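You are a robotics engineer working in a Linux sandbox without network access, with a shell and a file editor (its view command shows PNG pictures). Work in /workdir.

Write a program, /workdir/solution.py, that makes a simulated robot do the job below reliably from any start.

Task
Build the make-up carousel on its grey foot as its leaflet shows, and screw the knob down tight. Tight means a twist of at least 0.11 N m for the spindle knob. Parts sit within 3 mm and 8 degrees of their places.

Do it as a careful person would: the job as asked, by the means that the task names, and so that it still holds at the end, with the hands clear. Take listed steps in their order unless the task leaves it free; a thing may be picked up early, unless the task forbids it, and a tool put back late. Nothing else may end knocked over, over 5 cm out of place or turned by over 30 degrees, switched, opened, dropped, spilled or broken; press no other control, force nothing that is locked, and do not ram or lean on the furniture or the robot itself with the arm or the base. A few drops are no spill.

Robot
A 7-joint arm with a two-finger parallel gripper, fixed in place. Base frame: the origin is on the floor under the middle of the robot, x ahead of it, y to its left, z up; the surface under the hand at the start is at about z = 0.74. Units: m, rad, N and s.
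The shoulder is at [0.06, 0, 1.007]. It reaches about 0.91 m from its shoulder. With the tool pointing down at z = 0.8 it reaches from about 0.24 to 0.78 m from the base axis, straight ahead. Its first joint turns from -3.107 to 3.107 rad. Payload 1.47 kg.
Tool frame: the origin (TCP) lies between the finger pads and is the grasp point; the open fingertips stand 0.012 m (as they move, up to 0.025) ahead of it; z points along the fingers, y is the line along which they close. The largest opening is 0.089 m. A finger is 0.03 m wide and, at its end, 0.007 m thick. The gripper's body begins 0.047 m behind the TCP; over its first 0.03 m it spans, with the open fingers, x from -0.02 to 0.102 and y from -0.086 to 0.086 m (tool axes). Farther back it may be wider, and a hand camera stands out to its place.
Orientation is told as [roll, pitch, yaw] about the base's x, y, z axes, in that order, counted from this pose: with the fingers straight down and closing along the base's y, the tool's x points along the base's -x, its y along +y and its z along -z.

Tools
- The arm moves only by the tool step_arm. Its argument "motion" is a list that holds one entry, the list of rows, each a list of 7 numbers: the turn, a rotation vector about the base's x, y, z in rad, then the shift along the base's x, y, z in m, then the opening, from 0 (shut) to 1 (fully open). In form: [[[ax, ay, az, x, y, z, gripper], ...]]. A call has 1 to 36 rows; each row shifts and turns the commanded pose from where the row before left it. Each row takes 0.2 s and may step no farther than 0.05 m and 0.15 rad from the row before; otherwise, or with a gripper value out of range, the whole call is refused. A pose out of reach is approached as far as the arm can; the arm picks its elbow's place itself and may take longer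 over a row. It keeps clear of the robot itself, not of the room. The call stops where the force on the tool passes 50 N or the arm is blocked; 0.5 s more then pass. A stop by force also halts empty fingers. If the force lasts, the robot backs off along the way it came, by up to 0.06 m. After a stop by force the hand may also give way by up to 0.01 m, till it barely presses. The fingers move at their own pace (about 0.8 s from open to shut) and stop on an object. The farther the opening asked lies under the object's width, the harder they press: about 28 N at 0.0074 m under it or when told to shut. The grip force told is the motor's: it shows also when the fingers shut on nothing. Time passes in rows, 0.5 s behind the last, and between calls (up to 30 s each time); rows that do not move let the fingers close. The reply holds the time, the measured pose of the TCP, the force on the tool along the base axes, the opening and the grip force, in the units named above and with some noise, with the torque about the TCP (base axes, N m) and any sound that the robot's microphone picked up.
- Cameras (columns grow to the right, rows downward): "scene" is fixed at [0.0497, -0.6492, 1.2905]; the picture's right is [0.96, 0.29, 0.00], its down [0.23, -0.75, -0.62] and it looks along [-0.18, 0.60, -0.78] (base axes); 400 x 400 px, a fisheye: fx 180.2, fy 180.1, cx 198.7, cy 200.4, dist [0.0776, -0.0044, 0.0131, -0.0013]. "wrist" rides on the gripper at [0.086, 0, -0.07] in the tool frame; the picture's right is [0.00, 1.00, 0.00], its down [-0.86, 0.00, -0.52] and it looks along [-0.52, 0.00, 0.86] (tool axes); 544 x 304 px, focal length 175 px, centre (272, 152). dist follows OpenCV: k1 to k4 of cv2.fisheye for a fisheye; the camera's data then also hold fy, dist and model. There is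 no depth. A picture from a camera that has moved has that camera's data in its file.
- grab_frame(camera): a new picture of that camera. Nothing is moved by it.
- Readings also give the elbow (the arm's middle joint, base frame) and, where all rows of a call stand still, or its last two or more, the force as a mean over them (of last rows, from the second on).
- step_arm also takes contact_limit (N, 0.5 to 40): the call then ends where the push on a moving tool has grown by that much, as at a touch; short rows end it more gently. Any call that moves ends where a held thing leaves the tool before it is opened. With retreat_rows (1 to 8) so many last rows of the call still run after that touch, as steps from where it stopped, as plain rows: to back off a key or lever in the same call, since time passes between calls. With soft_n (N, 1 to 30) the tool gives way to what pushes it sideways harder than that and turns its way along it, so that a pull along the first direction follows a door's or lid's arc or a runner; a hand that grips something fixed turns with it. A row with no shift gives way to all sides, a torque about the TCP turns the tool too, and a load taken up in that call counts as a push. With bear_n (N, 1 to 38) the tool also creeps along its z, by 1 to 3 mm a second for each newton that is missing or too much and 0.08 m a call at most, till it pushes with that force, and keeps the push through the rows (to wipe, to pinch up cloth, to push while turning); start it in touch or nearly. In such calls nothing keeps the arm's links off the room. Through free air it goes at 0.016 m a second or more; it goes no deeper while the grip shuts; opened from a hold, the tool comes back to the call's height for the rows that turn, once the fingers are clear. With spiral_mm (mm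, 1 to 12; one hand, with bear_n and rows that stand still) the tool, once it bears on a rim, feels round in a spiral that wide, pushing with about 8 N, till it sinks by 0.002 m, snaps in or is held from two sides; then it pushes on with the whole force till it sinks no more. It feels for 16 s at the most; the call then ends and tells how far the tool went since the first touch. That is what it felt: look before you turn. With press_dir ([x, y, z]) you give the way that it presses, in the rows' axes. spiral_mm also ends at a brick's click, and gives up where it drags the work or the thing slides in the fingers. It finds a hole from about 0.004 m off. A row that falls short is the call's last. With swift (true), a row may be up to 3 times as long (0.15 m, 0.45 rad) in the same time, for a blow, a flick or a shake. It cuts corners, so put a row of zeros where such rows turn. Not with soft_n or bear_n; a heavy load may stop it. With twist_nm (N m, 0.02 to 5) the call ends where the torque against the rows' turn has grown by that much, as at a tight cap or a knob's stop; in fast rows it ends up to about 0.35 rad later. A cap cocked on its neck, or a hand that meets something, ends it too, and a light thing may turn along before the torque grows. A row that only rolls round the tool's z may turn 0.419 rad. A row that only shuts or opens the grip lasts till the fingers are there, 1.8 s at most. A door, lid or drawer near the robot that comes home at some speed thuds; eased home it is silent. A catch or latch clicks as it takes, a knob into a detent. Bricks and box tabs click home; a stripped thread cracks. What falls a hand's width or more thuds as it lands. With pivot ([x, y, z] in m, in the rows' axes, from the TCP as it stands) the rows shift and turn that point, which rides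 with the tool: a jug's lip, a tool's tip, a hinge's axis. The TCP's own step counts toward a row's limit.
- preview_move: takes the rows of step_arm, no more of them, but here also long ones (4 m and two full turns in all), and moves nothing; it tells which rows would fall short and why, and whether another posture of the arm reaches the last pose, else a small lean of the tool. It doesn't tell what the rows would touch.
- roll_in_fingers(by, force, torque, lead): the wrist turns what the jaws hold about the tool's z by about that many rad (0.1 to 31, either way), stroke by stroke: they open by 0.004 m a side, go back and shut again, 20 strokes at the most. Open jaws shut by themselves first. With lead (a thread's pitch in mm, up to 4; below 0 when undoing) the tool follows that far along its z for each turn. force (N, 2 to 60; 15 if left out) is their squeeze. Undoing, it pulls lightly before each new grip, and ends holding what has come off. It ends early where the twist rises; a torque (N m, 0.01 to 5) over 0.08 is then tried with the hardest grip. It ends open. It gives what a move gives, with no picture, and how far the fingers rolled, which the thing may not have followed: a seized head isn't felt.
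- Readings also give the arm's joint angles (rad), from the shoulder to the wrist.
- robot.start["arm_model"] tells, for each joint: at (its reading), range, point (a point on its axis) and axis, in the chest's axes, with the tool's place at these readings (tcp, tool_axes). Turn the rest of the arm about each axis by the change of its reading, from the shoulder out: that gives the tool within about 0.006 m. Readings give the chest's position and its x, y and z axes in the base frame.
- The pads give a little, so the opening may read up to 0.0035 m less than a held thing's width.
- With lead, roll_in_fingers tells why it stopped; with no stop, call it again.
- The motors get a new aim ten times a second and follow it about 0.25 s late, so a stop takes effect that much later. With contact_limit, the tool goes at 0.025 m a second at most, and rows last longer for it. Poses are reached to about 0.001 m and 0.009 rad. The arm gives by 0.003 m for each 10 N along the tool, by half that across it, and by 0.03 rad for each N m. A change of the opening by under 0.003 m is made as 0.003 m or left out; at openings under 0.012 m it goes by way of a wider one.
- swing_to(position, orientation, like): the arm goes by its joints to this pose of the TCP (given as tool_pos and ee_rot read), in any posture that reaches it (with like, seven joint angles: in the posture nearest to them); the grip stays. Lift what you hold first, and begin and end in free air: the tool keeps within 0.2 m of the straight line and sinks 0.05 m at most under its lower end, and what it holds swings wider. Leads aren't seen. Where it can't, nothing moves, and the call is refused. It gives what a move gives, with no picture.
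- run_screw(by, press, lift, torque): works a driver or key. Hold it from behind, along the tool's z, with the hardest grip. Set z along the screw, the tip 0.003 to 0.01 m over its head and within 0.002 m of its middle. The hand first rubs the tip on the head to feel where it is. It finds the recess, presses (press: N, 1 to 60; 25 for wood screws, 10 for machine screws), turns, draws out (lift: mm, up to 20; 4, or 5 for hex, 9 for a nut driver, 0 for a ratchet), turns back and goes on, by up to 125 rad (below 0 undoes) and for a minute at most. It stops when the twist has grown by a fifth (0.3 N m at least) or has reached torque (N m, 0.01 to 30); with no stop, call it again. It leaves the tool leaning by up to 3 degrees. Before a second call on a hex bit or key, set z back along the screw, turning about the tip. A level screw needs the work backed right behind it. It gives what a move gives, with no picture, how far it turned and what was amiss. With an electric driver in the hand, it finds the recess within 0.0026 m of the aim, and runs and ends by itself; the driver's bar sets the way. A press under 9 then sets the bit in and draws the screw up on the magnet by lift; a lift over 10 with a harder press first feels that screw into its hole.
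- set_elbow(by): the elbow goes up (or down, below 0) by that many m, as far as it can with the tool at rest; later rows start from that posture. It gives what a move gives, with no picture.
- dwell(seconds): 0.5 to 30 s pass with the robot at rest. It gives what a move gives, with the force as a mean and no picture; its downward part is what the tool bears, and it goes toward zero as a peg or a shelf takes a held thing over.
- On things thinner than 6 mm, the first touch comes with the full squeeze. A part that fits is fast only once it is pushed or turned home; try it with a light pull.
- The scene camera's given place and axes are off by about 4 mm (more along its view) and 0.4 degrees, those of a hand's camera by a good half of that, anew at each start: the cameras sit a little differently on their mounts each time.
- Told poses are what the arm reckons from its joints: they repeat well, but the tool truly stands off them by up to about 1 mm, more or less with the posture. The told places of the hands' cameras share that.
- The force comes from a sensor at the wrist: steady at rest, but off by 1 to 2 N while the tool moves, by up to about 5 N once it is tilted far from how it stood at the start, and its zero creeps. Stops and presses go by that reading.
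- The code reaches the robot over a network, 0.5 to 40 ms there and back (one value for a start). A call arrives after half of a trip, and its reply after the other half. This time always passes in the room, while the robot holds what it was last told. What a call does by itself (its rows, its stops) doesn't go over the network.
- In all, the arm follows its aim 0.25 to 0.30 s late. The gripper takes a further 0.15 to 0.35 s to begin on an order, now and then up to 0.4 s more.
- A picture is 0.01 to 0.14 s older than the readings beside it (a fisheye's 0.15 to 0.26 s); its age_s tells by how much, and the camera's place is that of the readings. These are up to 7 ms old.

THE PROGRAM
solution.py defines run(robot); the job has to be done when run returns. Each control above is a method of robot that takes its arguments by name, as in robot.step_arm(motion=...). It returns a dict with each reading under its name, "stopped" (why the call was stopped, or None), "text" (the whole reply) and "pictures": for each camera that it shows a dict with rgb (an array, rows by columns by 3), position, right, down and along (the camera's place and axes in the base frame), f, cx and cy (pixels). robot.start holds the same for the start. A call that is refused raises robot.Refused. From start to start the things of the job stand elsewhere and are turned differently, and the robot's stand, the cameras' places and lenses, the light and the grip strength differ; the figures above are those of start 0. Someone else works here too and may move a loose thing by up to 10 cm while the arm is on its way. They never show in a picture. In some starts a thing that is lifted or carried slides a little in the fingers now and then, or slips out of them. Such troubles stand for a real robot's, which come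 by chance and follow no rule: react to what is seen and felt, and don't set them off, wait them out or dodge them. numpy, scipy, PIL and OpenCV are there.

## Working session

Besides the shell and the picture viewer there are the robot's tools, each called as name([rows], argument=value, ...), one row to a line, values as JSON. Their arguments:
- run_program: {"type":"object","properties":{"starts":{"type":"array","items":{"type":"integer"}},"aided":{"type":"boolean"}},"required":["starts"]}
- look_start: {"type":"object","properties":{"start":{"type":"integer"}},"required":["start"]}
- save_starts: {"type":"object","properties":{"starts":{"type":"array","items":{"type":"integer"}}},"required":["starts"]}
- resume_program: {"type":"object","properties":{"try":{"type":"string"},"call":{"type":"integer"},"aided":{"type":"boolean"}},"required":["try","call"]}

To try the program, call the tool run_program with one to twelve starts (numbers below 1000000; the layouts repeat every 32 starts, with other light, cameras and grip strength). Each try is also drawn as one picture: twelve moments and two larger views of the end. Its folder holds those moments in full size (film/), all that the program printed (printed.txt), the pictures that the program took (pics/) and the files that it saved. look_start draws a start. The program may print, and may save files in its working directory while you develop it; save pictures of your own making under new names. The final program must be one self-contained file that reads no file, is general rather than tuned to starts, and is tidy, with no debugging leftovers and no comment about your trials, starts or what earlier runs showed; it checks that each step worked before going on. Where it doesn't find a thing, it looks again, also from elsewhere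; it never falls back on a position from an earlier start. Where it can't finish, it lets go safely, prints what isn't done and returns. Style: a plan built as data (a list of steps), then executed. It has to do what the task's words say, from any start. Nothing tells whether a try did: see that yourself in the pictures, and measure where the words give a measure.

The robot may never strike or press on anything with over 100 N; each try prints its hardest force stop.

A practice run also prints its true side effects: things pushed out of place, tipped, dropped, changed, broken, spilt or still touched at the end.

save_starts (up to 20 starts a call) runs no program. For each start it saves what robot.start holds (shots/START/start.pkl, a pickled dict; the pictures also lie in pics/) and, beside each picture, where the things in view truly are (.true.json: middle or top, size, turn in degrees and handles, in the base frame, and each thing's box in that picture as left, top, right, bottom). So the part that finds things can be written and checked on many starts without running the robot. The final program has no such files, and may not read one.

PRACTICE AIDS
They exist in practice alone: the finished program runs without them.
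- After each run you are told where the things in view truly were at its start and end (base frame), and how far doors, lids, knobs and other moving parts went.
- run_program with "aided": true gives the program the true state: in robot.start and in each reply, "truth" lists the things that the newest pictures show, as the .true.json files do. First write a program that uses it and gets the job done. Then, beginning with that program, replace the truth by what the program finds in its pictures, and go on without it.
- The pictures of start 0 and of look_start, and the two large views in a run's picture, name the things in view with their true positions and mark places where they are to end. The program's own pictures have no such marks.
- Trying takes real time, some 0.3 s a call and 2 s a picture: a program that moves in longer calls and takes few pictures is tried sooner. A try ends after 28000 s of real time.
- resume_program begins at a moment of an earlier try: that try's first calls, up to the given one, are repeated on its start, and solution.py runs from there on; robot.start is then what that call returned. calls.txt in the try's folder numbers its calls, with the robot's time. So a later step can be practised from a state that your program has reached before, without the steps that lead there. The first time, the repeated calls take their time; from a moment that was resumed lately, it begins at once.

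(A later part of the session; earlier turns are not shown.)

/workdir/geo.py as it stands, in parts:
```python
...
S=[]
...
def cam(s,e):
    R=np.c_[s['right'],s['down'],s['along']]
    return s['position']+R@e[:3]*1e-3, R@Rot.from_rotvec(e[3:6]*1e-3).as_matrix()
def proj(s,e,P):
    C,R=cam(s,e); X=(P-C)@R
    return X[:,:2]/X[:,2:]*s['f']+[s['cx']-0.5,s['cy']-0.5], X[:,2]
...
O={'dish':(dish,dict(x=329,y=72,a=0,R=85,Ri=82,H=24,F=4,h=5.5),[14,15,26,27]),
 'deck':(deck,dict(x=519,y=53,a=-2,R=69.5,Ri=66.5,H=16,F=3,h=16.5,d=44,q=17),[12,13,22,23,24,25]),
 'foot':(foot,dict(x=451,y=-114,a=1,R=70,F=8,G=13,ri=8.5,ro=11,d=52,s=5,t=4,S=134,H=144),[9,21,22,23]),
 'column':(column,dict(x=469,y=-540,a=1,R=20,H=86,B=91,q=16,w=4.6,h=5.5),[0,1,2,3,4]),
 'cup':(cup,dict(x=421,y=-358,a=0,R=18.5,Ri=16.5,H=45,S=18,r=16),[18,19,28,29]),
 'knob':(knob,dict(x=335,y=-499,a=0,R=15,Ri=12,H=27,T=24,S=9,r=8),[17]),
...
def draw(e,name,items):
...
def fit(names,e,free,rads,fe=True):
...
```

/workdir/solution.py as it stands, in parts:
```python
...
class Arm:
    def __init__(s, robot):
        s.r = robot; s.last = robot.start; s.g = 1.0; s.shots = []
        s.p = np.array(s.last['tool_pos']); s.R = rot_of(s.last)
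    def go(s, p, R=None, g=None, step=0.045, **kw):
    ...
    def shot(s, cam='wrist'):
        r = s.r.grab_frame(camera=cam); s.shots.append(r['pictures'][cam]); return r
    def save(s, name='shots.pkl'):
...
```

View /workdir/v/a.png

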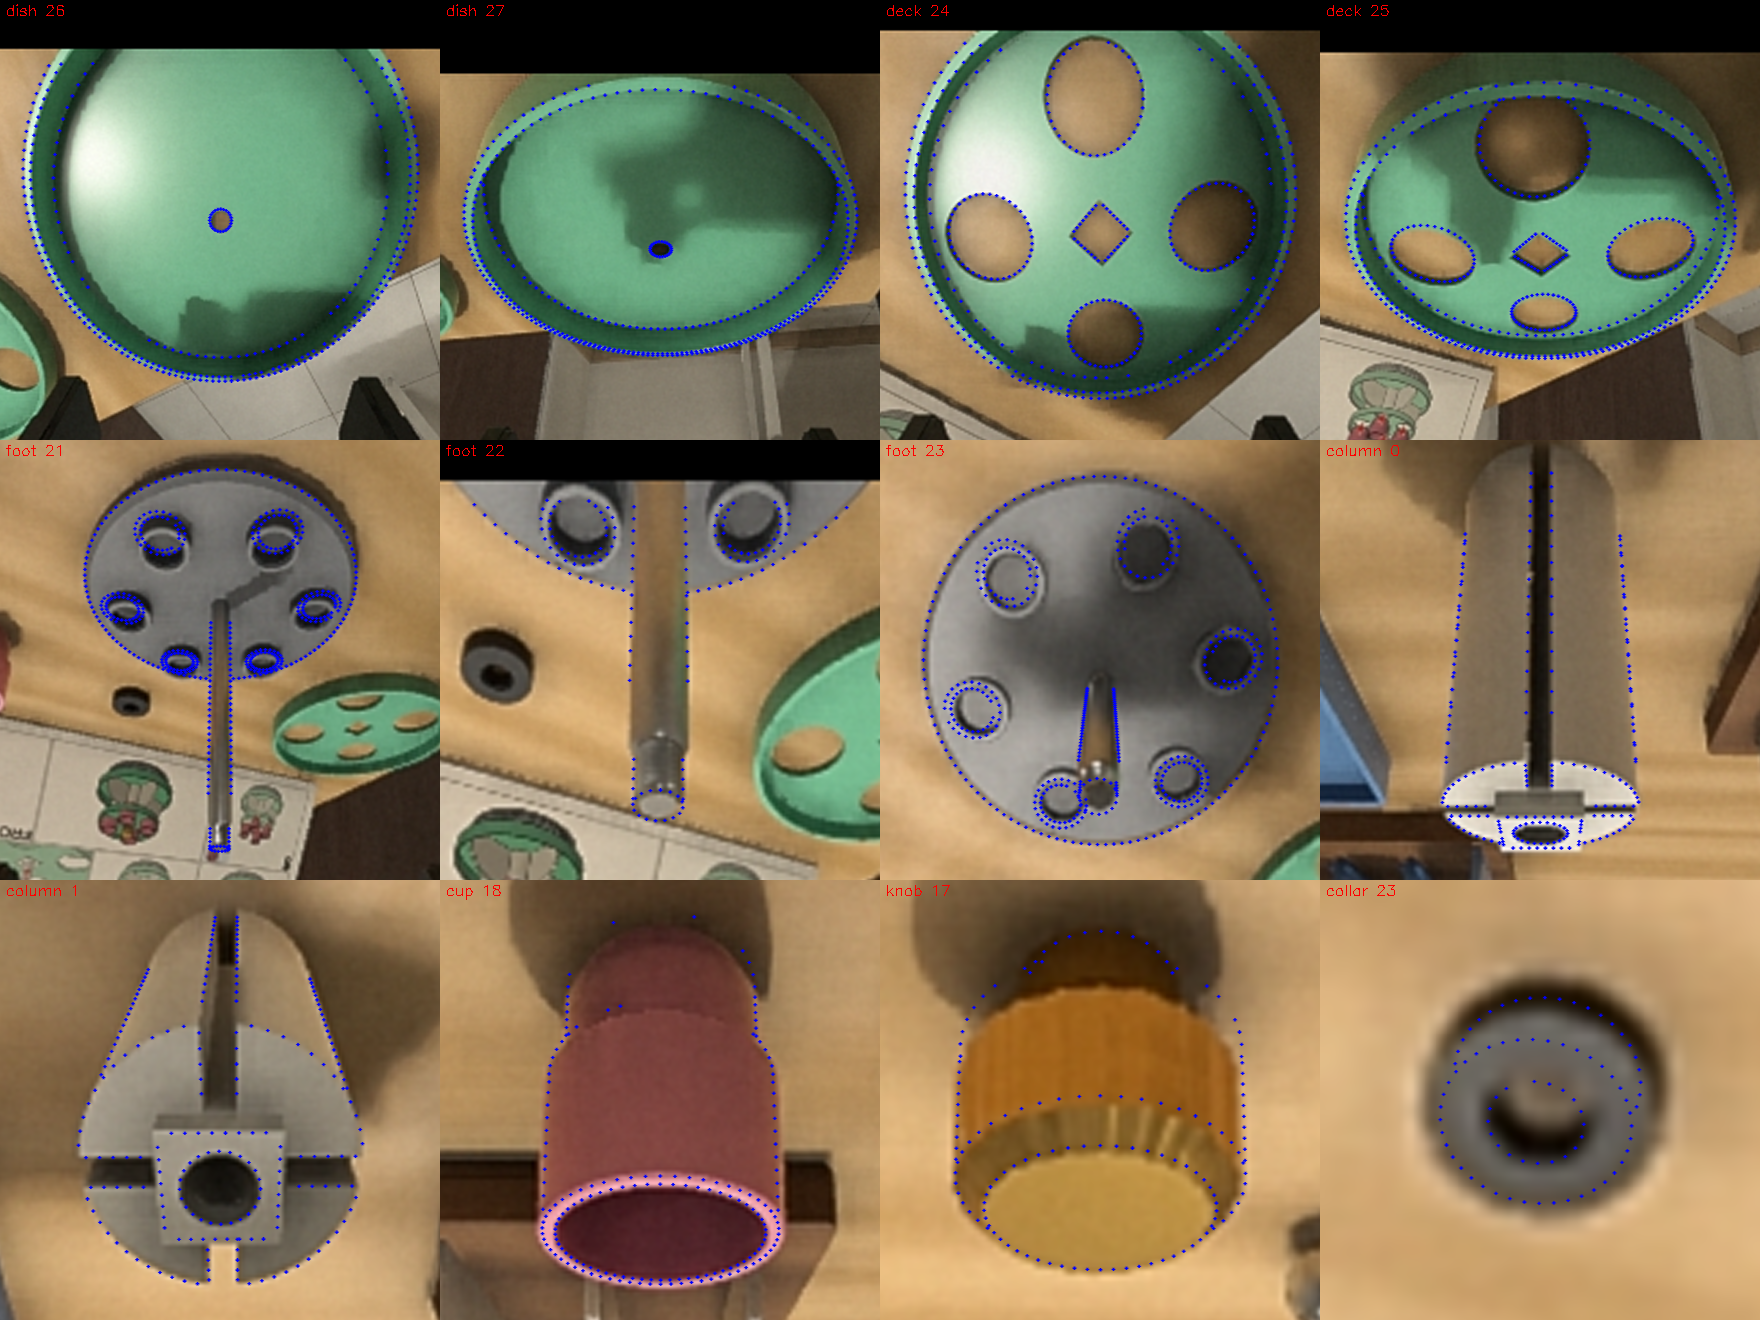

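```bash
cd /workdir; cat > geo2.py <<'EOF'
from geo import *
O['foot'][1].update(d=50,G=15,ri=9,ro=11.5)
O['column'][1].update(q=18)
O['cup'][1].update(R=19.3,Ri=16.5)
O['collar'][1].update(R=12.5)
O['deck'][1].update(R=70,Ri=66)
O['dish'][1].update(Ri=81)
O['knob'][1].update(T=24,S=10,R=14.6)
e=np.array([ 0.72,1.88,2.02,1.72,-0.11,-2.85])
e=fit(list(O),e,'xya',[3,2])
e=fit(list(O),e,None,[2,2,1.5,1.5,1,1])
draw(e,'v/a.png',[('dish',26),('dish',27),('deck',24),('deck',25),('foot',21),('foot',22),('foot',23),('column',0),('column',1),('cup',18),('knob',17),('collar',23)])
# divider outline: back-project picked corners
pickle.dump(e,open('e0.pkl','wb'))
s=S[28]; im=s['rgb'][::-1,::-1,::-1][170:270,210:340]
cv2.imwrite('v/b.png',cv2.resize(im,None,fx=8,fy=8,interpolation=cv2.INTER_CUBIC))
# rectify onto the divider's face plane
C,R=cam(s,e)
xs=np.arange(460,570,.125); zs=np.arange(820,730,-.125)
X,Z=np.meshgrid(xs,zs); P=np.c_[X.ravel(),np.full(X.size,-333.),Z.ravel()]*1e-3
u=proj(s,e,P)[0].reshape(*X.shape,2).astype(np.float32)
im=cv2.remap(s['rgb'][...,::-1].copy(),u[...,0],u[...,1],cv2.INTER_CUBIC)
for x in range(460,570,10): cv2.line(im,((x-460)*8,0),((x-460)*8,720),(255,0,0),1); cv2.putText(im,str(x),((x-460)*8,12),0,.4,(0,0,255))
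for z in range(730,820,10): cv2.line(im,(0,(820-z)*8),(880,(820-z)*8),(255,0,0),1); cv2.putText(im,str(z),(0,(820-z)*8),0,.4,(0,0,255))
cv2.imwrite('v/b.png',im)
EOF
time python3 geo2.py
```

```text
3 [ 0.77  1.74  2.22  2.33 -1.17 -2.65] med 0.534
2 [ 0.79  1.78  2.36  2.98 -1.22 -2.53] med 0.476
dish {'x': 328.65, 'y': 71.92, 'a': 0.12, 'R': 85.0, 'Ri': 81.0, 'H': 24.0, 'F': 4.0, 'h': 5.5}
deck {'x': 519.27, 'y': 53.59, 'a': -2.47, 'R': 70.0, 'Ri': 66.0, 'H': 16.0, 'F': 3.0, 'h': 16.5, 'd': 44.0, 'q': 17.0}
foot {'x': 451.06, 'y': -114.02, 'a': 0.83, 'R': 70.0, 'F': 8.0, 'G': 15.0, 'ri': 9.0, 'ro': 11.5, 'd': 50.0, 's': 5.0, 't': 4.0, 'S': 134.0, 'H': 144.0}
column {'x': 468.36, 'y': -539.99, 'a': 0.73, 'R': 20.0, 'H': 86.0, 'B': 91.0, 'q': 18.0, 'w': 4.6, 'h': 5.5}
cup {'x': 421.08, 'y': -357.84, 'a': 0.68, 'R': 19.3, 'Ri': 16.5, 'H': 45.0, 'S': 18.0, 'r': 16.0}
knob {'x': 335.86, 'y': -499.3, 'a': -0.59, 'R': 14.6, 'Ri': 12.0, 'H': 27.0, 'T': 24.0, 'S': 10.0, 'r': 8.0}
collar {'x': 572.28, 'y': -119.49, 'a': -0.24, 'R': 12.5, 'H': 10.0, 'h': 5.5}
2 [ 0.58  1.15  2.04 -0.27 -0.02 -2.38] med 0.251
2 [ 0.57  1.13  1.89 -1.38  0.22 -2.67] med 0.236
1.5 [ 0.56  1.15  1.89 -1.4   0.29 -2.56] med 0.231
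1.5 [ 0.59  1.18  1.81 -1.44  0.21 -2.76] med 0.226
1 [ 0.54  1.15  1.87 -1.48  0.35 -2.75] med 0.215
1 [ 0.55  1.17  1.87 -1.43  0.29 -2.74] med 0.214
dish {'x': 329.03, 'y': 72.78, 'a': -1.53, 'R': 85.2, 'Ri': 82.24, 'H': 23.42, 'F': 3.68, 'h': 5.21}
deck {'x': 519.19, 'y': 53.72, 'a': -1.89, 'R': 69.73, 'Ri': 66.58, 'H': 15.64, 'F': 4.71, 'h': 16.95, 'd': 44.1, 'q': 17.72}
foot {'x': 449.9, 'y': -114.61, 'a': 1.15, 'R': 69.83, 'F': 10.17, 'G': 20.34, 'ri': 10.72, 'ro': 10.75, 'd': 47.89, 's': 4.8, 't': 3.94, 'S': 134.07, 'H': 143.69}
column {'x': 468.27, 'y': -540.07, 'a': 0.87, 'R': 20.02, 'H': 85.35, 'B': 91.19, 'q': 17.14, 'w': 4.25, 'h': 5.29}
cup {'x': 420.79, 'y': -357.89, 'a': 0.62, 'R': 19.07, 'Ri': 16.65, 'H': 45.02, 'S': 19.87, 'r': 16.46}
knob {'x': 319.36, 'y': -499.37, 'a': -0.66, 'R': 12.48, 'Ri': 9.97, 'H': 36.19, 'T': 33.72, 'S': 23.58, 'r': -2.42}
collar {'x': 574.16, 'y': -118.78, 'a': -0.25, 'R': 13.69, 'H': 8.99, 'h': 6.09}
real	0m34.113s
user	0m37.073s
sys	0m0.242s
```

View /workdir/v/a.png

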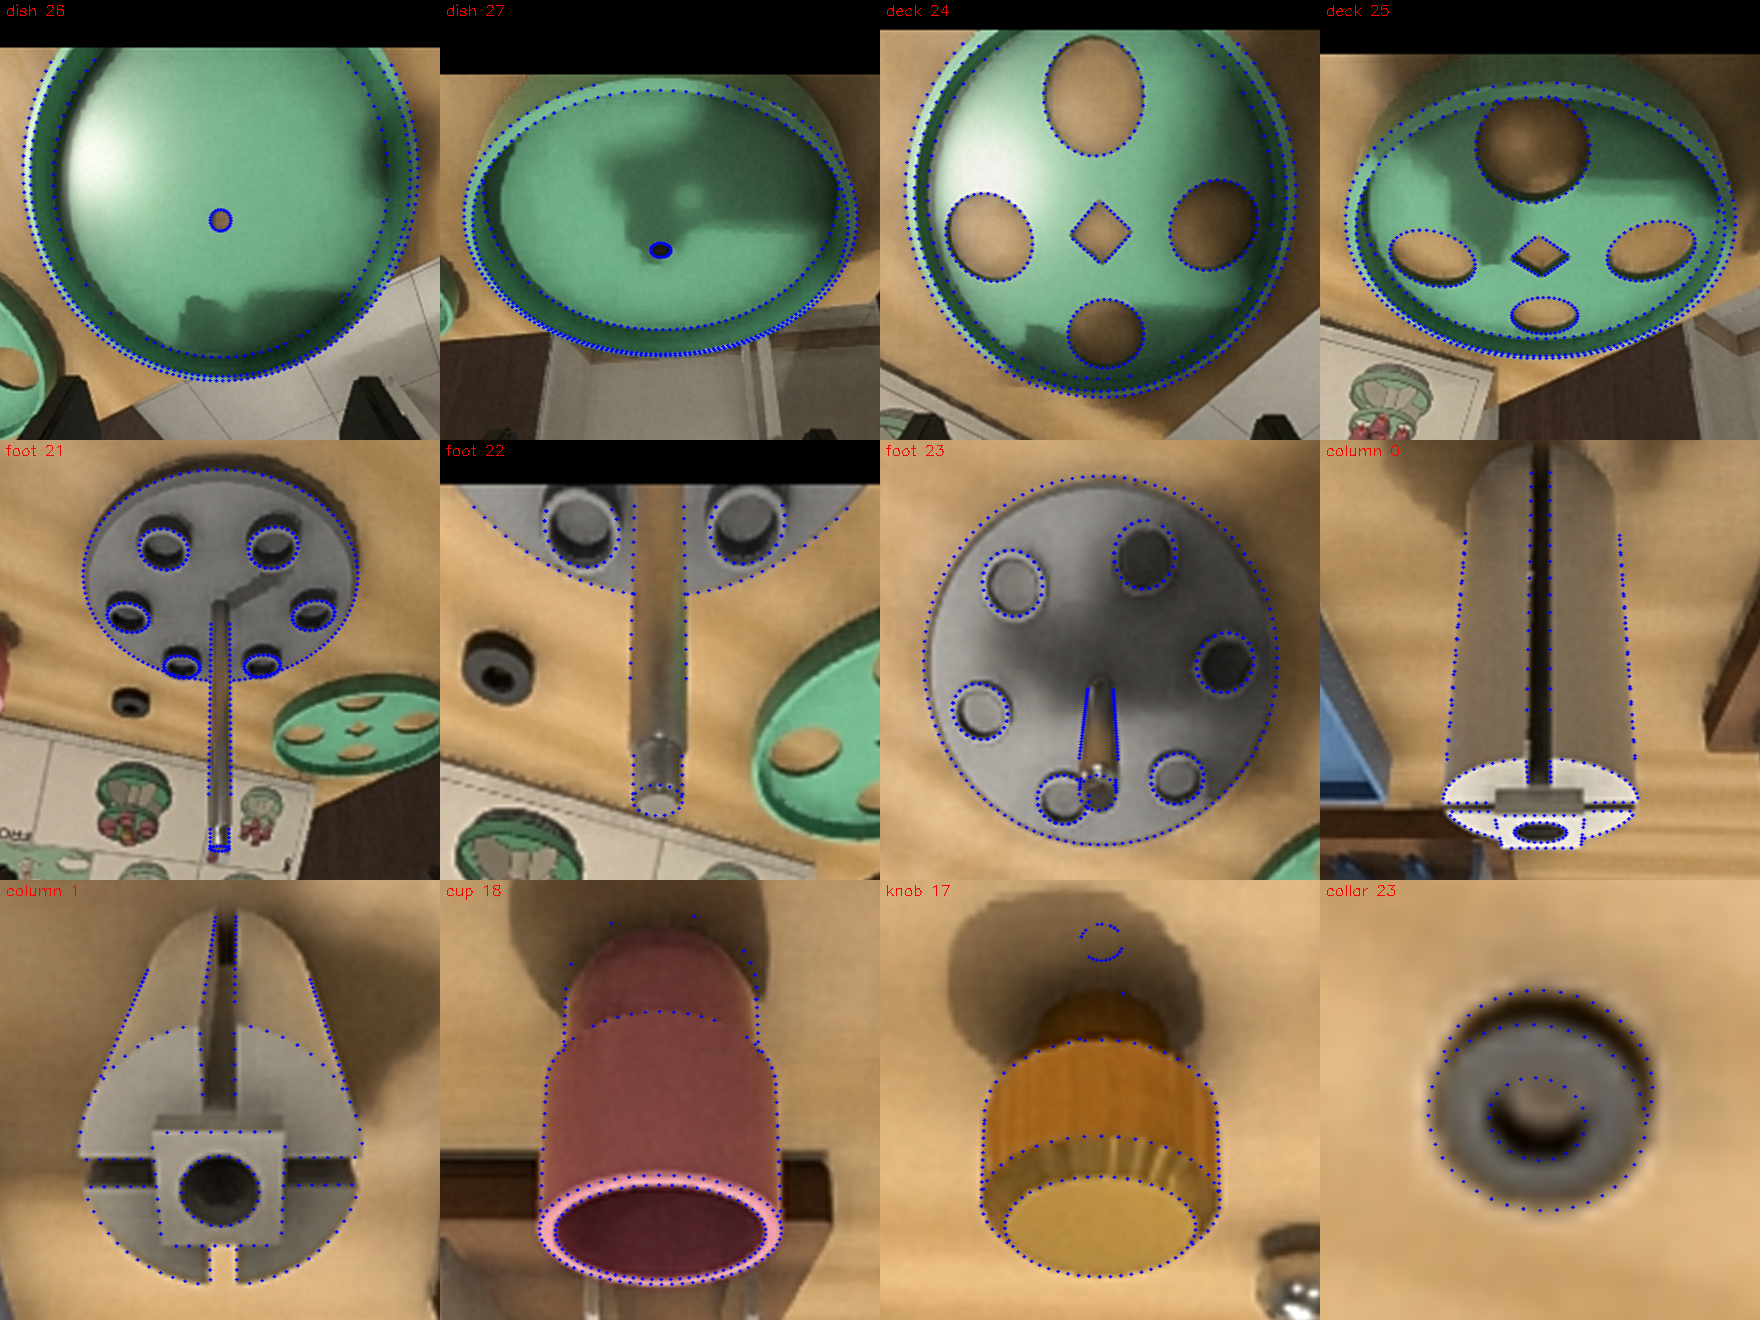

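View /workdir/v/b.png

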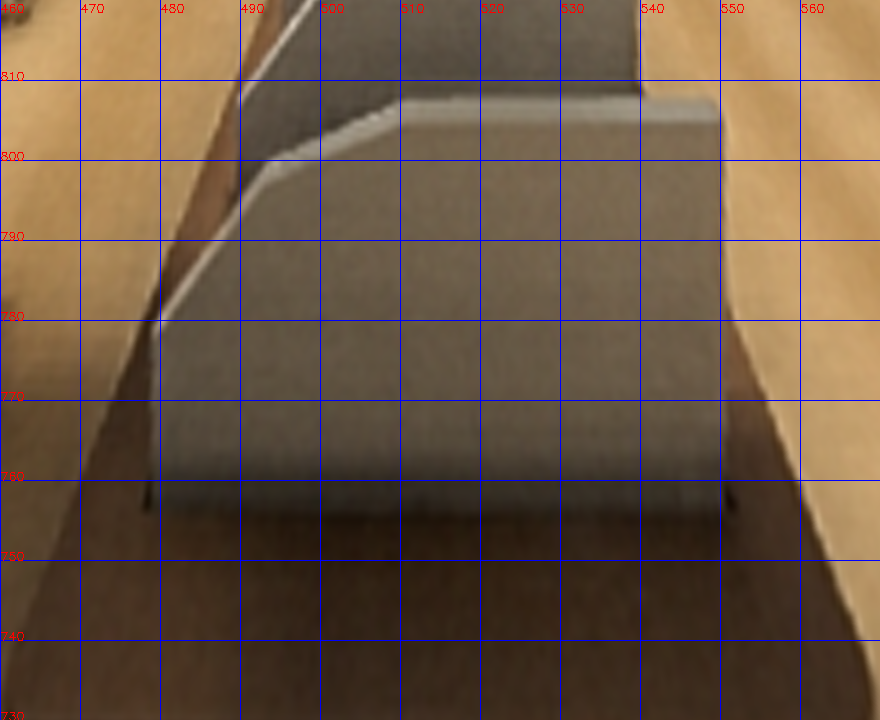

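```bash
cd /workdir; mkdir -p src data
cat > src/a_base.py <<'EOF'
import numpy as np
import cv2
from scipy import ndimage
from scipy.spatial.transform import Rotation

# Lengths are in millimetres and angles in radians, except in the calls to the robot.
TABLE = 740.0
SHOULDER = np.array([60.0, 0.0, 1007.0])
UP = np.array([0.0, 0.0, 1.0])
FINGERS_DOWN = np.diag([-1.0, 1.0, -1.0])
FULL_OPENING = 89.0
CAMERA_PLACE = np.array([86.2, 0.0, -70.2])
CAMERA_AXES = np.array([[0.0, -0.8551, -0.5185], [1.0, 0.0, 0.0], [0.0, -0.5185, 0.8551]])


class Trouble(Exception):
    """A step did not go as planned."""


def wrap(angle, period=2 * np.pi):
    return (angle + period / 2) % period - period / 2


def unit(vector):
    return vector / np.linalg.norm(vector, axis=-1, keepdims=True)


def turn(vector):
    return Rotation.from_rotvec(vector).as_matrix()


def turn_vector(matrix):
    return Rotation.from_matrix(matrix).as_rotvec()


def spin(angle):
    c, s = np.cos(angle), np.sin(angle)
    return np.array([[c, -s, 0.0], [s, c, 0.0], [0.0, 0.0, 1.0]])


def toward(angle):
    return np.array([np.cos(angle), np.sin(angle), 0.0])


def bearing(vector):
    return float(np.arctan2(vector[1], vector[0]))


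def apart(a, b):
    """Distance between two points, seen from above."""
    return float(np.hypot(a[0] - b[0], a[1] - b[1]))


def azimuth(point):
    return bearing(np.asarray(point)[:2] - SHOULDER[:2])


def swing_between(a, b):
    """The rotation vector that takes the direction a onto b by the shortest way."""
    axis = np.cross(a, b)
    size = np.linalg.norm(axis)
    return axis * (np.arctan2(size, a @ b) / size if size > 1e-9 else 0.0)


class Pose:
    """A place p and axes R; poses are chained with @ and applied to points by calling them."""

    def __init__(self, p=(0, 0, 0), R=None):
        self.p = np.array(p, float)
        self.R = np.eye(3) if R is None else np.array(R, float)

    def __matmul__(self, other):
        return Pose(self.p + self.R @ other.p, self.R @ other.R)

    def __call__(self, points):
        return np.asarray(points, float) @ self.R.T + self.p

    def inverse(self):
        return Pose(-self.R.T @ self.p, self.R.T)

    def shifted(self, by):
        return Pose(self.p + by, self.R)

    def at_height(self, z):
        return Pose([self.p[0], self.p[1], z], self.R)

    @property
    def yaw(self):
        return bearing(self.R[:, 0])

    @property
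    def tilt(self):
        return float(np.arccos(np.clip(self.R[2, 2], -1, 1)))


def standing(place, yaw=0.0, z=TABLE):
    return Pose([place[0], place[1], z], spin(yaw))


def hand_axes(heading, pitch=0.0, roll=0.0):
    """Tool axes with the camera looking along heading; pitch swings the fingertips that way."""
    return spin(heading) @ turn([0, -pitch, 0]) @ turn([roll, 0, 0]) @ FINGERS_DOWN


def heading_and_lean(R):
    lean = swing_between(-UP, R[:, 2])
    return bearing(-(turn(-lean) @ R)[:, 0]), lean
EOF
cat > src/b_arm.py <<'EOF'


# ---------------------------------------------------------------- the arm

ROW_SHIFT, ROW_TURN, MOST_ROWS = 45.0, 0.14, 36


class Arm:
    """Moves the tool and keeps track of its commanded and its measured pose."""

    def __init__(self, robot):
        self.robot = robot
        self.jaws = FULL_OPENING
        self.note(robot.start)
        self.aim = self.pose

    def note(self, reply):
        self.reply = reply
        R = Rotation.from_euler("xyz", reply["ee_rot"]).as_matrix() @ FINGERS_DOWN
        self.pose = Pose(1000 * np.array(reply["tool_pos"]), R)
        self.force = np.array(reply["wrist_force"])
        self.opening = 1000 * reply["opening"]
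        self.roll = reply["joint angles"][6]

    def rows(self, poses):
        rows, last = [], self.aim
        for pose in poses:
            rows.append([*turn_vector(pose.R @ last.R.T), *(pose.p - last.p) / 1000, self.jaws / FULL_OPENING])
            last = pose
        return [[float(x) for x in row] for row in rows]

    def follow(self, poses, **options):
        """Goes through the poses, one a row; tells whether the last one was reached."""
        for first in range(0, len(poses), MOST_ROWS):
            part = poses[first:first + MOST_ROWS]
            self.note(self.robot.step_arm(motion=[self.rows(part)], **options))
            if self.reply["stopped"] or "commanded pose" in self.reply["text"] or "short" in self.reply["text"]:
                self.aim = self.pose
                return False
            self.aim = part[-1]
        return True

    def line(self, goal, step=ROW_SHIFT, start=None):
        start = start or self.aim
        shift, rotation = goal.p - start.p, turn_vector(goal.R @ start.R.T)
        count = int(max(1, np.ceil(np.linalg.norm(shift) / step), np.ceil(np.linalg.norm(rotation) / ROW_TURN)))
        return [Pose(start.p + shift * t, turn(rotation * t) @ start.R) for t in np.arange(1, count + 1) / count]

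    def arc(self, goal, start=None):
        """A way round the shoulder on which the wrist stays within its range."""
        ends = []
        for pose in (start or self.aim, goal):
            heading, lean = heading_and_lean(pose.R)
            side = azimuth(pose.p)
            ends.append(np.r_[apart(pose.p, SHOULDER), side, pose.p[2], (heading - side) % (2 * np.pi), spin(-side) @ lean])
        ends[0][3] = np.pi - self.roll + wrap(ends[0][3] - np.pi + self.roll)
        for count in range(1, 200):
            poses = []
            for t in np.arange(count + 1) / count:
                radius, side, z, twist, *lean = ends[0] + t * (ends[1] - ends[0])
                place = SHOULDER * [1, 1, 0] + radius * toward(side) + z * UP
                poses.append(Pose(place, turn(spin(side) @ lean) @ hand_axes(side + twist)))
            if count > abs(ends[1][3] - ends[0][3]) and all(len(self.line(b, start=a)) == 1 for a, b in zip(poses, poses[1:])):
                return poses[1:]
EOF
cat src/a_base.py src/b_arm.py > solution.py; cat >> solution.py <<'EOF'
import pickle, time
def run(robot):
    a = Arm(robot); out = []
    T = {t['name']: t for t in robot.start['truth']}
    az = azimuth(1000 * np.array(T['carousel foot']['centre']))
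    def go(P):
        ok = a.follow(a.arc(P) + [P])
        if not ok: print('NOT OK', a.reply['text'])
        return ok
    def shot():
        r = robot.grab_frame(camera='wrist'); out.append(dict(pic=r['pictures']['wrist'], truth=r.get('truth'), reply={k: v for k, v in a.reply.items() if k not in ('truth', 'pictures')}))
    up = a.aim.at_height(1070); a.follow(a.line(up))
    for r, lean, sides in [(330, 0.30, [30, 0, -30, -60]), (600, 0.40, [-52, -32, -12, 8, 28])]:
        for s in sides:
            side = az + np.radians(s)
            go(Pose(SHOULDER * [1, 1, 0] + r * toward(side) + 1070 * UP, hand_axes(side + np.pi, -lean))); shot()
    pickle.dump(out, open('survey.pkl', 'wb'))
    if abs(robot.start['tool_pos'][0] - 0.3445) < 1e-4:
        P = Pose([400, -250, 980], hand_axes(2.0)); a.follow(a.arc(P))
        def rep(s): print(s, np.round(a.pose.p - a.aim.p, 2), np.round(turn_vector(a.pose.R @ a.aim.R.T) * 1000, 1), a.force, a.reply['torque'], a.reply['clock'])
        rep('arrive')
        for i in range(4): a.follow([a.aim]); rep('still')
        for d in [(.2, 0, 0)] * 4 + [(-.2, 0, 0)] * 6 + [(0, .5, 0)] * 3 + [(0, -.5, 0)] * 3 + [(0, 0, -5)] * 4 + [(0, 0, 5)] * 2:
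            a.follow([a.aim.shifted(d)]); rep(d)
        a.follow(a.line(a.aim.shifted([0, 0, -40]), 4), contact_limit=1.0); rep('contact'); print(a.reply['text'])
        for j in [60, 30, 16, 4, 0]:
            a.jaws = j; a.follow([a.aim]); print(j, a.opening, a.reply['finger_force'], a.reply['clock']); shot()
        pickle.dump(out[9:], open('fingers.pkl', 'wb'))
        a.follow(a.line(Pose([800, -400, 1050], a.aim.R))); print(a.reply)
EOF
```

```text
(no output)
```

run_program(starts=[0,2,3,7], aided=true)

```text
start 0: the program ran to its end; ended at 55 s after 58 calls; force stops 0; side effects: none; picture: runs/007_start0/film.png
truly, at the start (base frame, m): carousel foot middle [0.451, -0.114, 0.812], turned -179.0 degrees; turntable dish middle [0.329, 0.072, 0.752], turned -173.0 degrees; grooved column middle [0.469, -0.54, 0.785], turned 91.0 degrees; dish divider middle [0.515, -0.335, 0.775], turned -180.0 degrees; dish divider middle [0.515, -0.375, 0.775], turned -180.0 degrees; dish divider middle [0.515, -0.415, 0.775], turned -180.0 degrees; dish divider middle [0.515, -0.455, 0.775], turned -180.0 degrees; cup deck middle [0.519, 0.053, 0.748], turned -92.0 degrees; brush cup middle [0.445, -0.262, 0.762], turned -164.0 degrees; brush cup middle [0.286, -0.587, 0.762], turned 48.0 degrees; brush cup middle [0.554, -0.221, 0.762], turned 180.0 degrees; brush cup middle [0.421, -0.358, 0.762], turned -134.0 degrees; bearing ball middle [0.294, -0.1, 0.748], turned -92.0 degrees; bearing ball middle [0.389, -0.462, 0.748], turned -108.0 degrees; bearing ball middle [0.29, -0.155, 0.748], turned -34.0 degrees; bearing ball middle [0.368, -0.405, 0.748], turned 172.0 degrees
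truly, at the end (base frame, m): carousel foot middle [0.451, -0.114, 0.812], turned -179.0 degrees; turntable dish middle [0.329, 0.072, 0.752], turned -173.0 degrees; grooved column middle [0.469, -0.54, 0.785], turned 91.0 degrees; dish divider middle [0.515, -0.335, 0.775], turned -180.0 degrees; dish divider middle [0.515, -0.375, 0.775], turned -180.0 degrees; dish divider middle [0.515, -0.415, 0.775], turned -180.0 degrees; dish divider middle [0.515, -0.455, 0.775], turned -180.0 degrees; cup deck middle [0.519, 0.053, 0.748], turned -92.0 degrees; brush cup middle [0.445, -0.262, 0.762], turned -164.0 degrees; brush cup middle [0.286, -0.587, 0.762], turned 48.0 degrees; brush cup middle [0.554, -0.221, 0.762], turned 180.0 degrees; brush cup middle [0.421, -0.358, 0.762], turned -134.0 degrees; bearing ball middle [0.389, -0.462, 0.748], turned -108.0 degrees; bearing ball middle [0.29, -0.155, 0.748], turned -34.0 degrees; bearing ball middle [0.368, -0.405, 0.748], turned 172.0 degrees; bearing ball middle [0.385, -0.294, 0.748], turned -16.0 degrees
llow a turn about the tool's z of": [2.269, -3.84], 'chest position': [-0.0, 0.0001, 1.007], 'chest axes': [[1.0, 0.0001, 0.0], [-0.0001, 1.0, 0.0], [0.0, 0.0, 1.0]], 'truth': [{'name': 'carousel foot', 'centre': [0.451, -0.114, 0.812], 'size': [0.14, 0.14, 0.144], 'yaw': -179.0, 'tilt': 0, 'foot_top_z': [0.74, 0.884]}, {'name': 'turntable dish', 'centre': [0.329, 0.072, 0.752], 'size': [0.17, 0.17, 0.024], 'yaw': -173.0, 'tilt': 0, 'foot_top_z': [0.74, 0.764]}, {'name': 'grooved column', 'centre': [0.469, -0.54, 0.785], 'size': [0.04, 0.04, 0.091], 'yaw': 91.0, 'tilt': 0, 'foot_top_z': [0.74, 0.831]}, {'name': 'dish divider', 'centre': [0.515, -0.335, 0.775], 'size': [0.072, 0.004, 0.06], 'yaw': -180.0, 'tilt':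 0, 'foot_top_z': [0.745, 0.805]}, {'name': 'dish divider', 'centre': [0.515, -0.375, 0.775], 'size': [0.072, 0.004, 0.06], 'yaw': -180.0, 'tilt': 0, 'foot_top_z': [0.745, 0.805]}, {'name': 'dish divider', 'centre': [0.515, -0.415, 0.775], 'size': [0.072, 0.004, 0.06], 'yaw': -180.0, 'tilt': 0, 'foot_top_z': [0.745, 0.805]}, {'name': 'dish divider', 'centre': [0.515, -0.455, 0.775], 'size': [0.072, 0.004, 0.06], 'yaw': -180.0, 'tilt': 0, 'foot_top_z': [0.745, 0.805]}, {'name': 'cup deck', 'centre': [0.519, 0.053, 0.748], 'size': [0.139, 0.139, 0.016], 'yaw': -92.0, 'tilt': 0, 'foot_top_z': [0.74, 0.756]}, {'name': 'brush cup', 'centre': [0.445, -0.262, 0.762], 'size': [0.039, 0.037, 0.045], 'yaw': -164.0, 'tilt': 0, 'foot_top_z': [0.74, 0.785]}, {'name': 'brush cup', 'centre': [0.286, -0.587, 0.762], 'size': [0.039, 0.037, 0.045], 'yaw': 48.0, 'tilt': 0, 'foot_top_z': [0.74, 0.785]}, {'name': 'brush cup', 'centre': [0.554, -0.221, 0.762], 'size': [0.039, 0.037, 0.045], 'yaw': 180.0, 'tilt': 0, 'foot_top_z': [0.74, 0.785]}, {'name': 'brush cup', 'centre': [0.421, -0.358, 0.762], 'size': [0.039, 0.037, 0.045], 'yaw': -134.0, 'tilt': 0, 'foot_top_z': [0.74, 0.785]}, {'name': 'bearing ball', 'centre': [0.389, -0.462, 0.748], 'size': [0.016, 0.016, 0.016], 'yaw': -108.0, 'tilt': 0, 'foot_top_z': [0.74, 0.756]}, {'name': 'bearing ball', 'centre': [0.29, -0.155, 0.748], 'size': [0.016, 0.016, 0.016], 'yaw': -34.0, 'tilt': 0, 'foot_top_z': [0.74, 0.756]}, {'name': 'bearing ball', 'centre': [0.368, -0.405, 0.748], 'size': [0.016, 0.016, 0.016], 'yaw': 172.0, 'tilt': 0, 'foot_top_z': [0.74, 0.756]}, {'name': 'bearing ball', 'centre': [0.385, -0.294, 0.748], 'size': [0.016, 0.016, 0.016], 'yaw': -16.0, 'tilt': 0, 'foot_top_z': [0.74, 0.756]}], 'pictures': {}}

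start 2: the program ran to its end; ended at 19 s after 19 calls; force stops 0; side effects: none; picture: runs/007_start2/film.png
truly, at the start (base frame, m): carousel foot middle [0.521, 0.416, 0.812], turned -86.0 degrees; turntable dish middle [0.414, 0.611, 0.752], turned -93.0 degrees; grooved column middle [0.47, 0.104, 0.785], turned -179.0 degrees; dish divider middle [0.615, 0.295, 0.775], turned 174.0 degrees; dish divider middle [0.611, 0.255, 0.775], turned 174.0 degrees; dish divider middle [0.606, 0.215, 0.775], turned 174.0 degrees; dish divider middle [0.602, 0.175, 0.775], turned 174.0 degrees; cup deck middle [0.641, 0.607, 0.748], turned -178.0 degrees; brush cup middle [0.535, 0.038, 0.762], turned -159.0 degrees; brush cup middle [0.721, 0.085, 0.762], turned -66.0 degrees; brush cup middle [0.45, 0.291, 0.762], turned -66.0 degrees; brush cup middle [0.423, 0.174, 0.762], turned -159.0 degrees; bearing ball middle [0.524, 0.145, 0.748], turned -48.0 degrees; bearing ball middle [0.506, 0.253, 0.748], turned -23.0 degrees; bearing ball middle [0.411, 0.227, 0.748], turned -41.0 degrees; bearing ball middle [0.35, 0.043, 0.748], turned 90.0 degrees
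truly, at the end (base frame, m): carousel foot middle [0.521, 0.416, 0.812], turned -86.0 degrees; turntable dish middle [0.414, 0.611, 0.752], turned -93.0 degrees; grooved column middle [0.47, 0.104, 0.785], turned -179.0 degrees; dish divider middle [0.615, 0.295, 0.775], turned 174.0 degrees; dish divider middle [0.611, 0.255, 0.775], turned 174.0 degrees; dish divider middle [0.606, 0.215, 0.775], turned 174.0 degrees; dish divider middle [0.602, 0.175, 0.775], turned 174.0 degrees; cup deck middle [0.641, 0.607, 0.748], turned -178.0 degrees; brush cup middle [0.721, 0.085, 0.762], turned -66.0 degrees; brush cup middle [0.45, 0.291, 0.762], turned -66.0 degrees; brush cup middle [0.423, 0.174, 0.762], turned -159.0 degrees; bearing ball middle [0.506, 0.253, 0.748], turned -23.0 degrees; bearing ball middle [0.372, 0.478, 0.748], turned 95.0 degrees; spindle knob middle [0.67, 0.493, 0.753], turned -70.0 degrees

start 3: the program ran to its end; ended at 19 s after 19 calls; force stops 0; side effects: none; picture: runs/007_start3/film.png
truly, at the start (base frame, m): carousel foot middle [0.166, 0.51, 0.812], turned 162.0 degrees; turntable dish middle [-0.05, 0.376, 0.752], turned -10.0 degrees; grooved column middle [0.138, 0.366, 0.785], turned -105.0 degrees; dish divider middle [0.351, 0.583, 0.775], turned -103.0 degrees; dish divider middle [0.39, 0.575, 0.775], turned -103.0 degrees; dish divider middle [0.429, 0.566, 0.775], turned -103.0 degrees; dish divider middle [0.468, 0.557, 0.775], turned -103.0 degrees; cup deck middle [-0.038, 0.568, 0.748], turned 2.0 degrees; brush cup middle [0.107, 0.292, 0.762], turned -110.0 degrees; brush cup middle [0.619, 0.402, 0.762], turned -56.0 degrees; brush cup middle [0.271, 0.373, 0.762], turned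 -145.0 degrees; brush cup middle [0.577, 0.478, 0.762], turned 114.0 degrees; bearing ball middle [0.456, 0.365, 0.748], turned 161.0 degrees; bearing ball middle [0.294, 0.494, 0.748], turned -37.0 degrees; bearing ball middle [0.487, 0.416, 0.748], turned -83.0 degrees; bearing ball middle [0.301, 0.448, 0.748], turned 1.0 degrees
truly, at the end (base frame, m): carousel foot middle [0.166, 0.51, 0.812], turned 162.0 degrees; turntable dish middle [-0.05, 0.376, 0.752], turned -10.0 degrees; grooved column middle [0.138, 0.366, 0.785], turned -105.0 degrees; dish divider middle [0.351, 0.583, 0.775], turned -103.0 degrees; dish divider middle [0.39, 0.575, 0.775], turned -103.0 degrees; dish divider middle [0.429, 0.566, 0.775], turned -103.0 degrees; dish divider middle [0.468, 0.557, 0.775], turned -103.0 degrees; cup deck middle [-0.038, 0.568, 0.748], turned 2.0 degrees; brush cup middle [0.107, 0.292, 0.762], turned -110.0 degrees; brush cup middle [0.619, 0.402, 0.762], turned -56.0 degrees; brush cup middle [0.271, 0.373, 0.762], turned -145.0 degrees; brush cup middle [0.577, 0.478, 0.762], turned 114.0 degrees; bearing ball middle [0.294, 0.494, 0.748], turned -37.0 degrees; bearing ball middle [0.487, 0.416, 0.748], turned -83.0 degrees; bearing ball middle [0.301, 0.448, 0.748], turned 1.0 degrees; bearing ball middle [0.407, 0.395, 0.748], turned 158.0 degrees

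start 7: the program ran to its end; ended at 18 s after 19 calls; force stops 0; side effects: none; picture: runs/007_start7/film.png
truly, at the start (base frame, m): carousel foot middle [0.218, 0.432, 0.812], turned 74.0 degrees; turntable dish middle [0.021, 0.353, 0.752], turned 0.0 degrees; grooved column middle [0.613, 0.51, 0.785], turned -50.0 degrees; dish divider middle [0.381, 0.549, 0.775], turned -87.0 degrees; dish divider middle [0.421, 0.551, 0.775], turned -87.0 degrees; dish divider middle [0.461, 0.553, 0.775], turned -87.0 degrees; dish divider middle [0.501, 0.556, 0.775], turned -87.0 degrees; cup deck middle [0.02, 0.545, 0.748], turned 7.0 degrees; brush cup middle [0.473, 0.435, 0.762], turned 80.0 degrees; brush cup middle [0.241, 0.567, 0.762], turned 128.0 degrees; brush cup middle [0.577, 0.607, 0.762], turned -51.0 degrees; brush cup middle [0.642, 0.327, 0.762], turned 97.0 degrees; bearing ball middle [0.193, 0.626, 0.748], turned -152.0 degrees; spindle collar middle [0.486, 0.367, 0.745], turned 34.0 degrees; spindle knob middle [0.186, 0.307, 0.753], turned 140.0 degrees
truly, at the end (base frame, m): carousel foot middle [0.218, 0.432, 0.812], turned 74.0 degrees; turntable dish middle [0.021, 0.353, 0.752], turned 0.0 degrees; grooved column middle [0.613, 0.51, 0.785], turned -50.0 degrees; dish divider middle [0.381, 0.549, 0.775], turned -87.0 degrees; dish divider middle [0.421, 0.551, 0.775], turned -87.0 degrees; dish divider middle [0.461, 0.553, 0.775], turned -87.0 degrees; dish divider middle [0.501, 0.556, 0.775], turned -87.0 degrees; cup deck middle [0.02, 0.545, 0.748], turned 7.0 degrees; brush cup middle [0.473, 0.435, 0.762], turned 80.0 degrees; brush cup middle [0.241, 0.567, 0.762], turned 128.0 degrees;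 brush cup middle [0.577, 0.607, 0.762], turned -51.0 degrees; brush cup middle [0.642, 0.327, 0.762], turned 97.0 degrees; bearing ball middle [0.193, 0.626, 0.748], turned -152.0 degrees; bearing ball middle [0.35, 0.445, 0.748], turned 108.0 degrees; bearing ball middle [0.549, 0.39, 0.748], turned -85.0 degrees; bearing ball middle [0.393, 0.432, 0.748], turned -101.0 degrees
```

```bash
cd /workdir; ls runs
```

```text
003_start1
004_start0
005_start0
006_start0
007_start0
007_start2
007_start3
007_start7
```

```bash
cd /workdir; cut -c1-420 runs/007_start0/printed.txt; python3 -c "
import pickle,cv2,numpy as np
S=pickle.load(open('runs/007_start7/survey.pkl','rb'))
ims=[s['pic']['rgb'][...,::-1] for s in S]
F=pickle.load(open('runs/007_start0/fingers.pkl','rb'))
ims+=[F[i]['pic']['rgb'][...,::-1] for i in (0,2,4)]
cv2.imwrite('v/a.png',np.vstack([np.hstack(ims[i:i+3]) for i in range(0,12,3)]))
"
```

```text
arrive [ 0.8  1.  -0.1] [0. 0. 5.] [0.2 0.2 0. ] [-0.02, 0.01, -0.01] 24.7
still [-0.5  0.4  0.1] [ 0.4 -0.9  5. ] [ 0.2 -0.1  0. ] [0.02, 0.03, 0.0] 26.2
still [-0.4  0.4  0. ] [0. 0. 4.] [ 0.4 -0.2  0.1] [0.02, 0.06, 0.0] 26.9
still [-0.4  0.4  0. ] [0. 0. 4.] [ 0.1 -0.1  0. ] [0.02, 0.01, 0.0] 27.7
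still [-0.4  0.4  0. ] [0. 0. 4.] [ 0.2  0.  -0.1] [0.0, 0.03, 0.0] 28.4
(0.2, 0, 0) [-0.6  0.4  0. ] [0. 0. 4.] [0.1 0.  0.1] [0.0, 0.02, 0.0] 29.2
(0.2, 0, 0) [-0.8  0.4  0. ] [0. 0. 4.] [0.2 0.  0. ] [0.0, 0.03, 0.0] 29.9
(0.2, 0, 0) [-1.1  0.4  0. ] [0. 0. 4.] [0.2 0.  0.1] [0.0, 0.02, 0.0] 30.6
(0.2, 0, 0) [-0.1  0.7 -0.1] [0. 0. 4.] [ 0.  -0.1  0. ] [0.0, -0.01, 0.0] 31.4
(-0.2, 0, 0) [ 0.1  0.8 -0.1] [0. 0. 4.] [ 0.1 -0.1 -0.3] [0.01, 0.01, 0.0] 32.1
(-0.2, 0, 0) [-0.8  0.3  0.1] [ 0.8 -1.8  4. ] [ 0.1 -0.2 -0.2] [0.04, 0.0, 0.0] 32.9
(-0.2, 0, 0) [-0.6  0.5  0. ] [0. 0. 4.] [ 0.1 -0.1 -0.1] [0.02, 0.01, 0.0] 33.6
(-0.2, 0, 0) [-0.4  0.5  0. ] [0. 0. 4.] [ 0.  -0.2  0.1] [0.03, -0.01, 0.0] 34.3
(-0.2, 0, 0) [-0.2  0.5  0. ] [0. 0. 4.] [ 0.  -0.3  0. ] [0.05, -0.01, 0.0] 35.1
(-0.2, 0, 0) [0.  0.5 0. ] [0. 0. 4.] [ 0.  -0.2 -0.1] [0.04, -0.02, 0.0] 35.8
(0, 0.5, 0) [0. 0. 0.] [0. 0. 4.] [ 0.   0.  -0.2] [0.01, -0.02, 0.0] 36.5
(0, 0.5, 0) [-0.2  0.4 -0.1] [0. 0. 5.] [ 0.2 -0.4  0. ] [0.06, 0.03, 0.0] 37.3
(0, 0.5, 0) [-0.1 -0.2 -0.1] [0. 0. 4.] [ 0.1 -0.3 -0.1] [0.04, 0.02, 0.0] 38.0
(0, -0.5, 0) [-0.2  0.3 -0.1] [0. 0. 4.] [ 0.2 -0.2  0. ] [0.03, 0.03, 0.0] 38.8
(0, -0.5, 0) [-0.2  0.8 -0.1] [0. 0. 4.] [ 0.2 -0.3 -0.1] [0.05, 0.02, 0.0] 39.5
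(0, -0.5, 0) [ 0.2  0.4 -0.1] [0. 0. 4.] [ 0.3 -0.1  0. ] [0.02, 0.04, -0.01] 40.2
(0, 0, -5) [0.  0.2 0. ] [0. 0. 4.] [0.2 0.  0.1] [0.0, 0.03, 0.0] 41.0
(0, 0, -5) [-0.2  0.4 -0.3] [0. 0. 5.] [ 0.3 -0.2 -0.1] [0.03, 0.04, 0.0] 41.7
(0, 0, -5) [0.1 0.4 0.3] [0. 0. 5.] [ 0.2 -0.2  0.3] [0.03, 0.03, 0.0] 42.5
(0, 0, -5) [-0.1  0.2 -0.5] [0. 0. 5.] [ 0.  -0.1  0.1] [0.02, 0.01, -0.01] 43.2
(0, 0, 5) [-0.4  0.1  0. ] [-1.  -2.7  4. ] [ 0.1 -0.2 -0.2] [0.04, 0.02, -0.01] 43.9
(0, 0, 5) [-0.4  0.2  0.3] [ 0.8 -1.8  4. ] [ 0.1 -0.3  0.2] [0.04, 0.02, 0.0] 44.7
contact [-0.3  0.3  0. ] [0. 0. 5.] [ 0.  -0.2  0.1] [0.02, -0.01, 0.0] 47.2
clock: 47.2
tool_pos: [0.3993, -0.2497, 0.93]
ee_rot: [0.0, 0.0, 2.005]
wrist_force: [0.0, -0.2, 0.1]
torque: [0.02, -0.01, 0.0]
opening: 0.0888
finger_force: 0.0
joint angles: [0.785, -0.511, -1.292, 2.251, -0.552, 1.11, 0.937]
elbow: [0.003, -0.1279, 1.27]
joints allow a turn about the tool's z of: [2.443, -4.363]
chest position: [-0.0, 0.0001, 1.007]
chest axes: [[1.0, 0.0, 0.0], [0.0, 1.0, 0.0], [0.0, 0.0, 1.0]]
60 60.1 0.0 48.5
30 30.0 0.1 49.9
16 15.8 0.0 51.1
4 4.0 0.1 52.2
0 0.0 22.7 53.2
{'stopped': None, 'text': "clock: 55.4\ntool_pos: [0.6441, -0.3409, 1.003]\nee_rot: [-0.002, 0.0, 2.0]\nwrist_force: [0.1, -0.2, 0.2]\ntorque: [0.03, 0.01, 0.0]\nopening: 0.0\nfinger_force: 22.9\njoint angles: [2.414, -1.052, -2.227, 0.459, -0.78, 1.78, 0.782]\nelbow: [0.29, -0.149, 1.124]\nout of reach, approached as far as the arm can: row 7 (row 7: the arm is stretched; short by 0.039 m and 0.0 rad)\njoints allow 
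```

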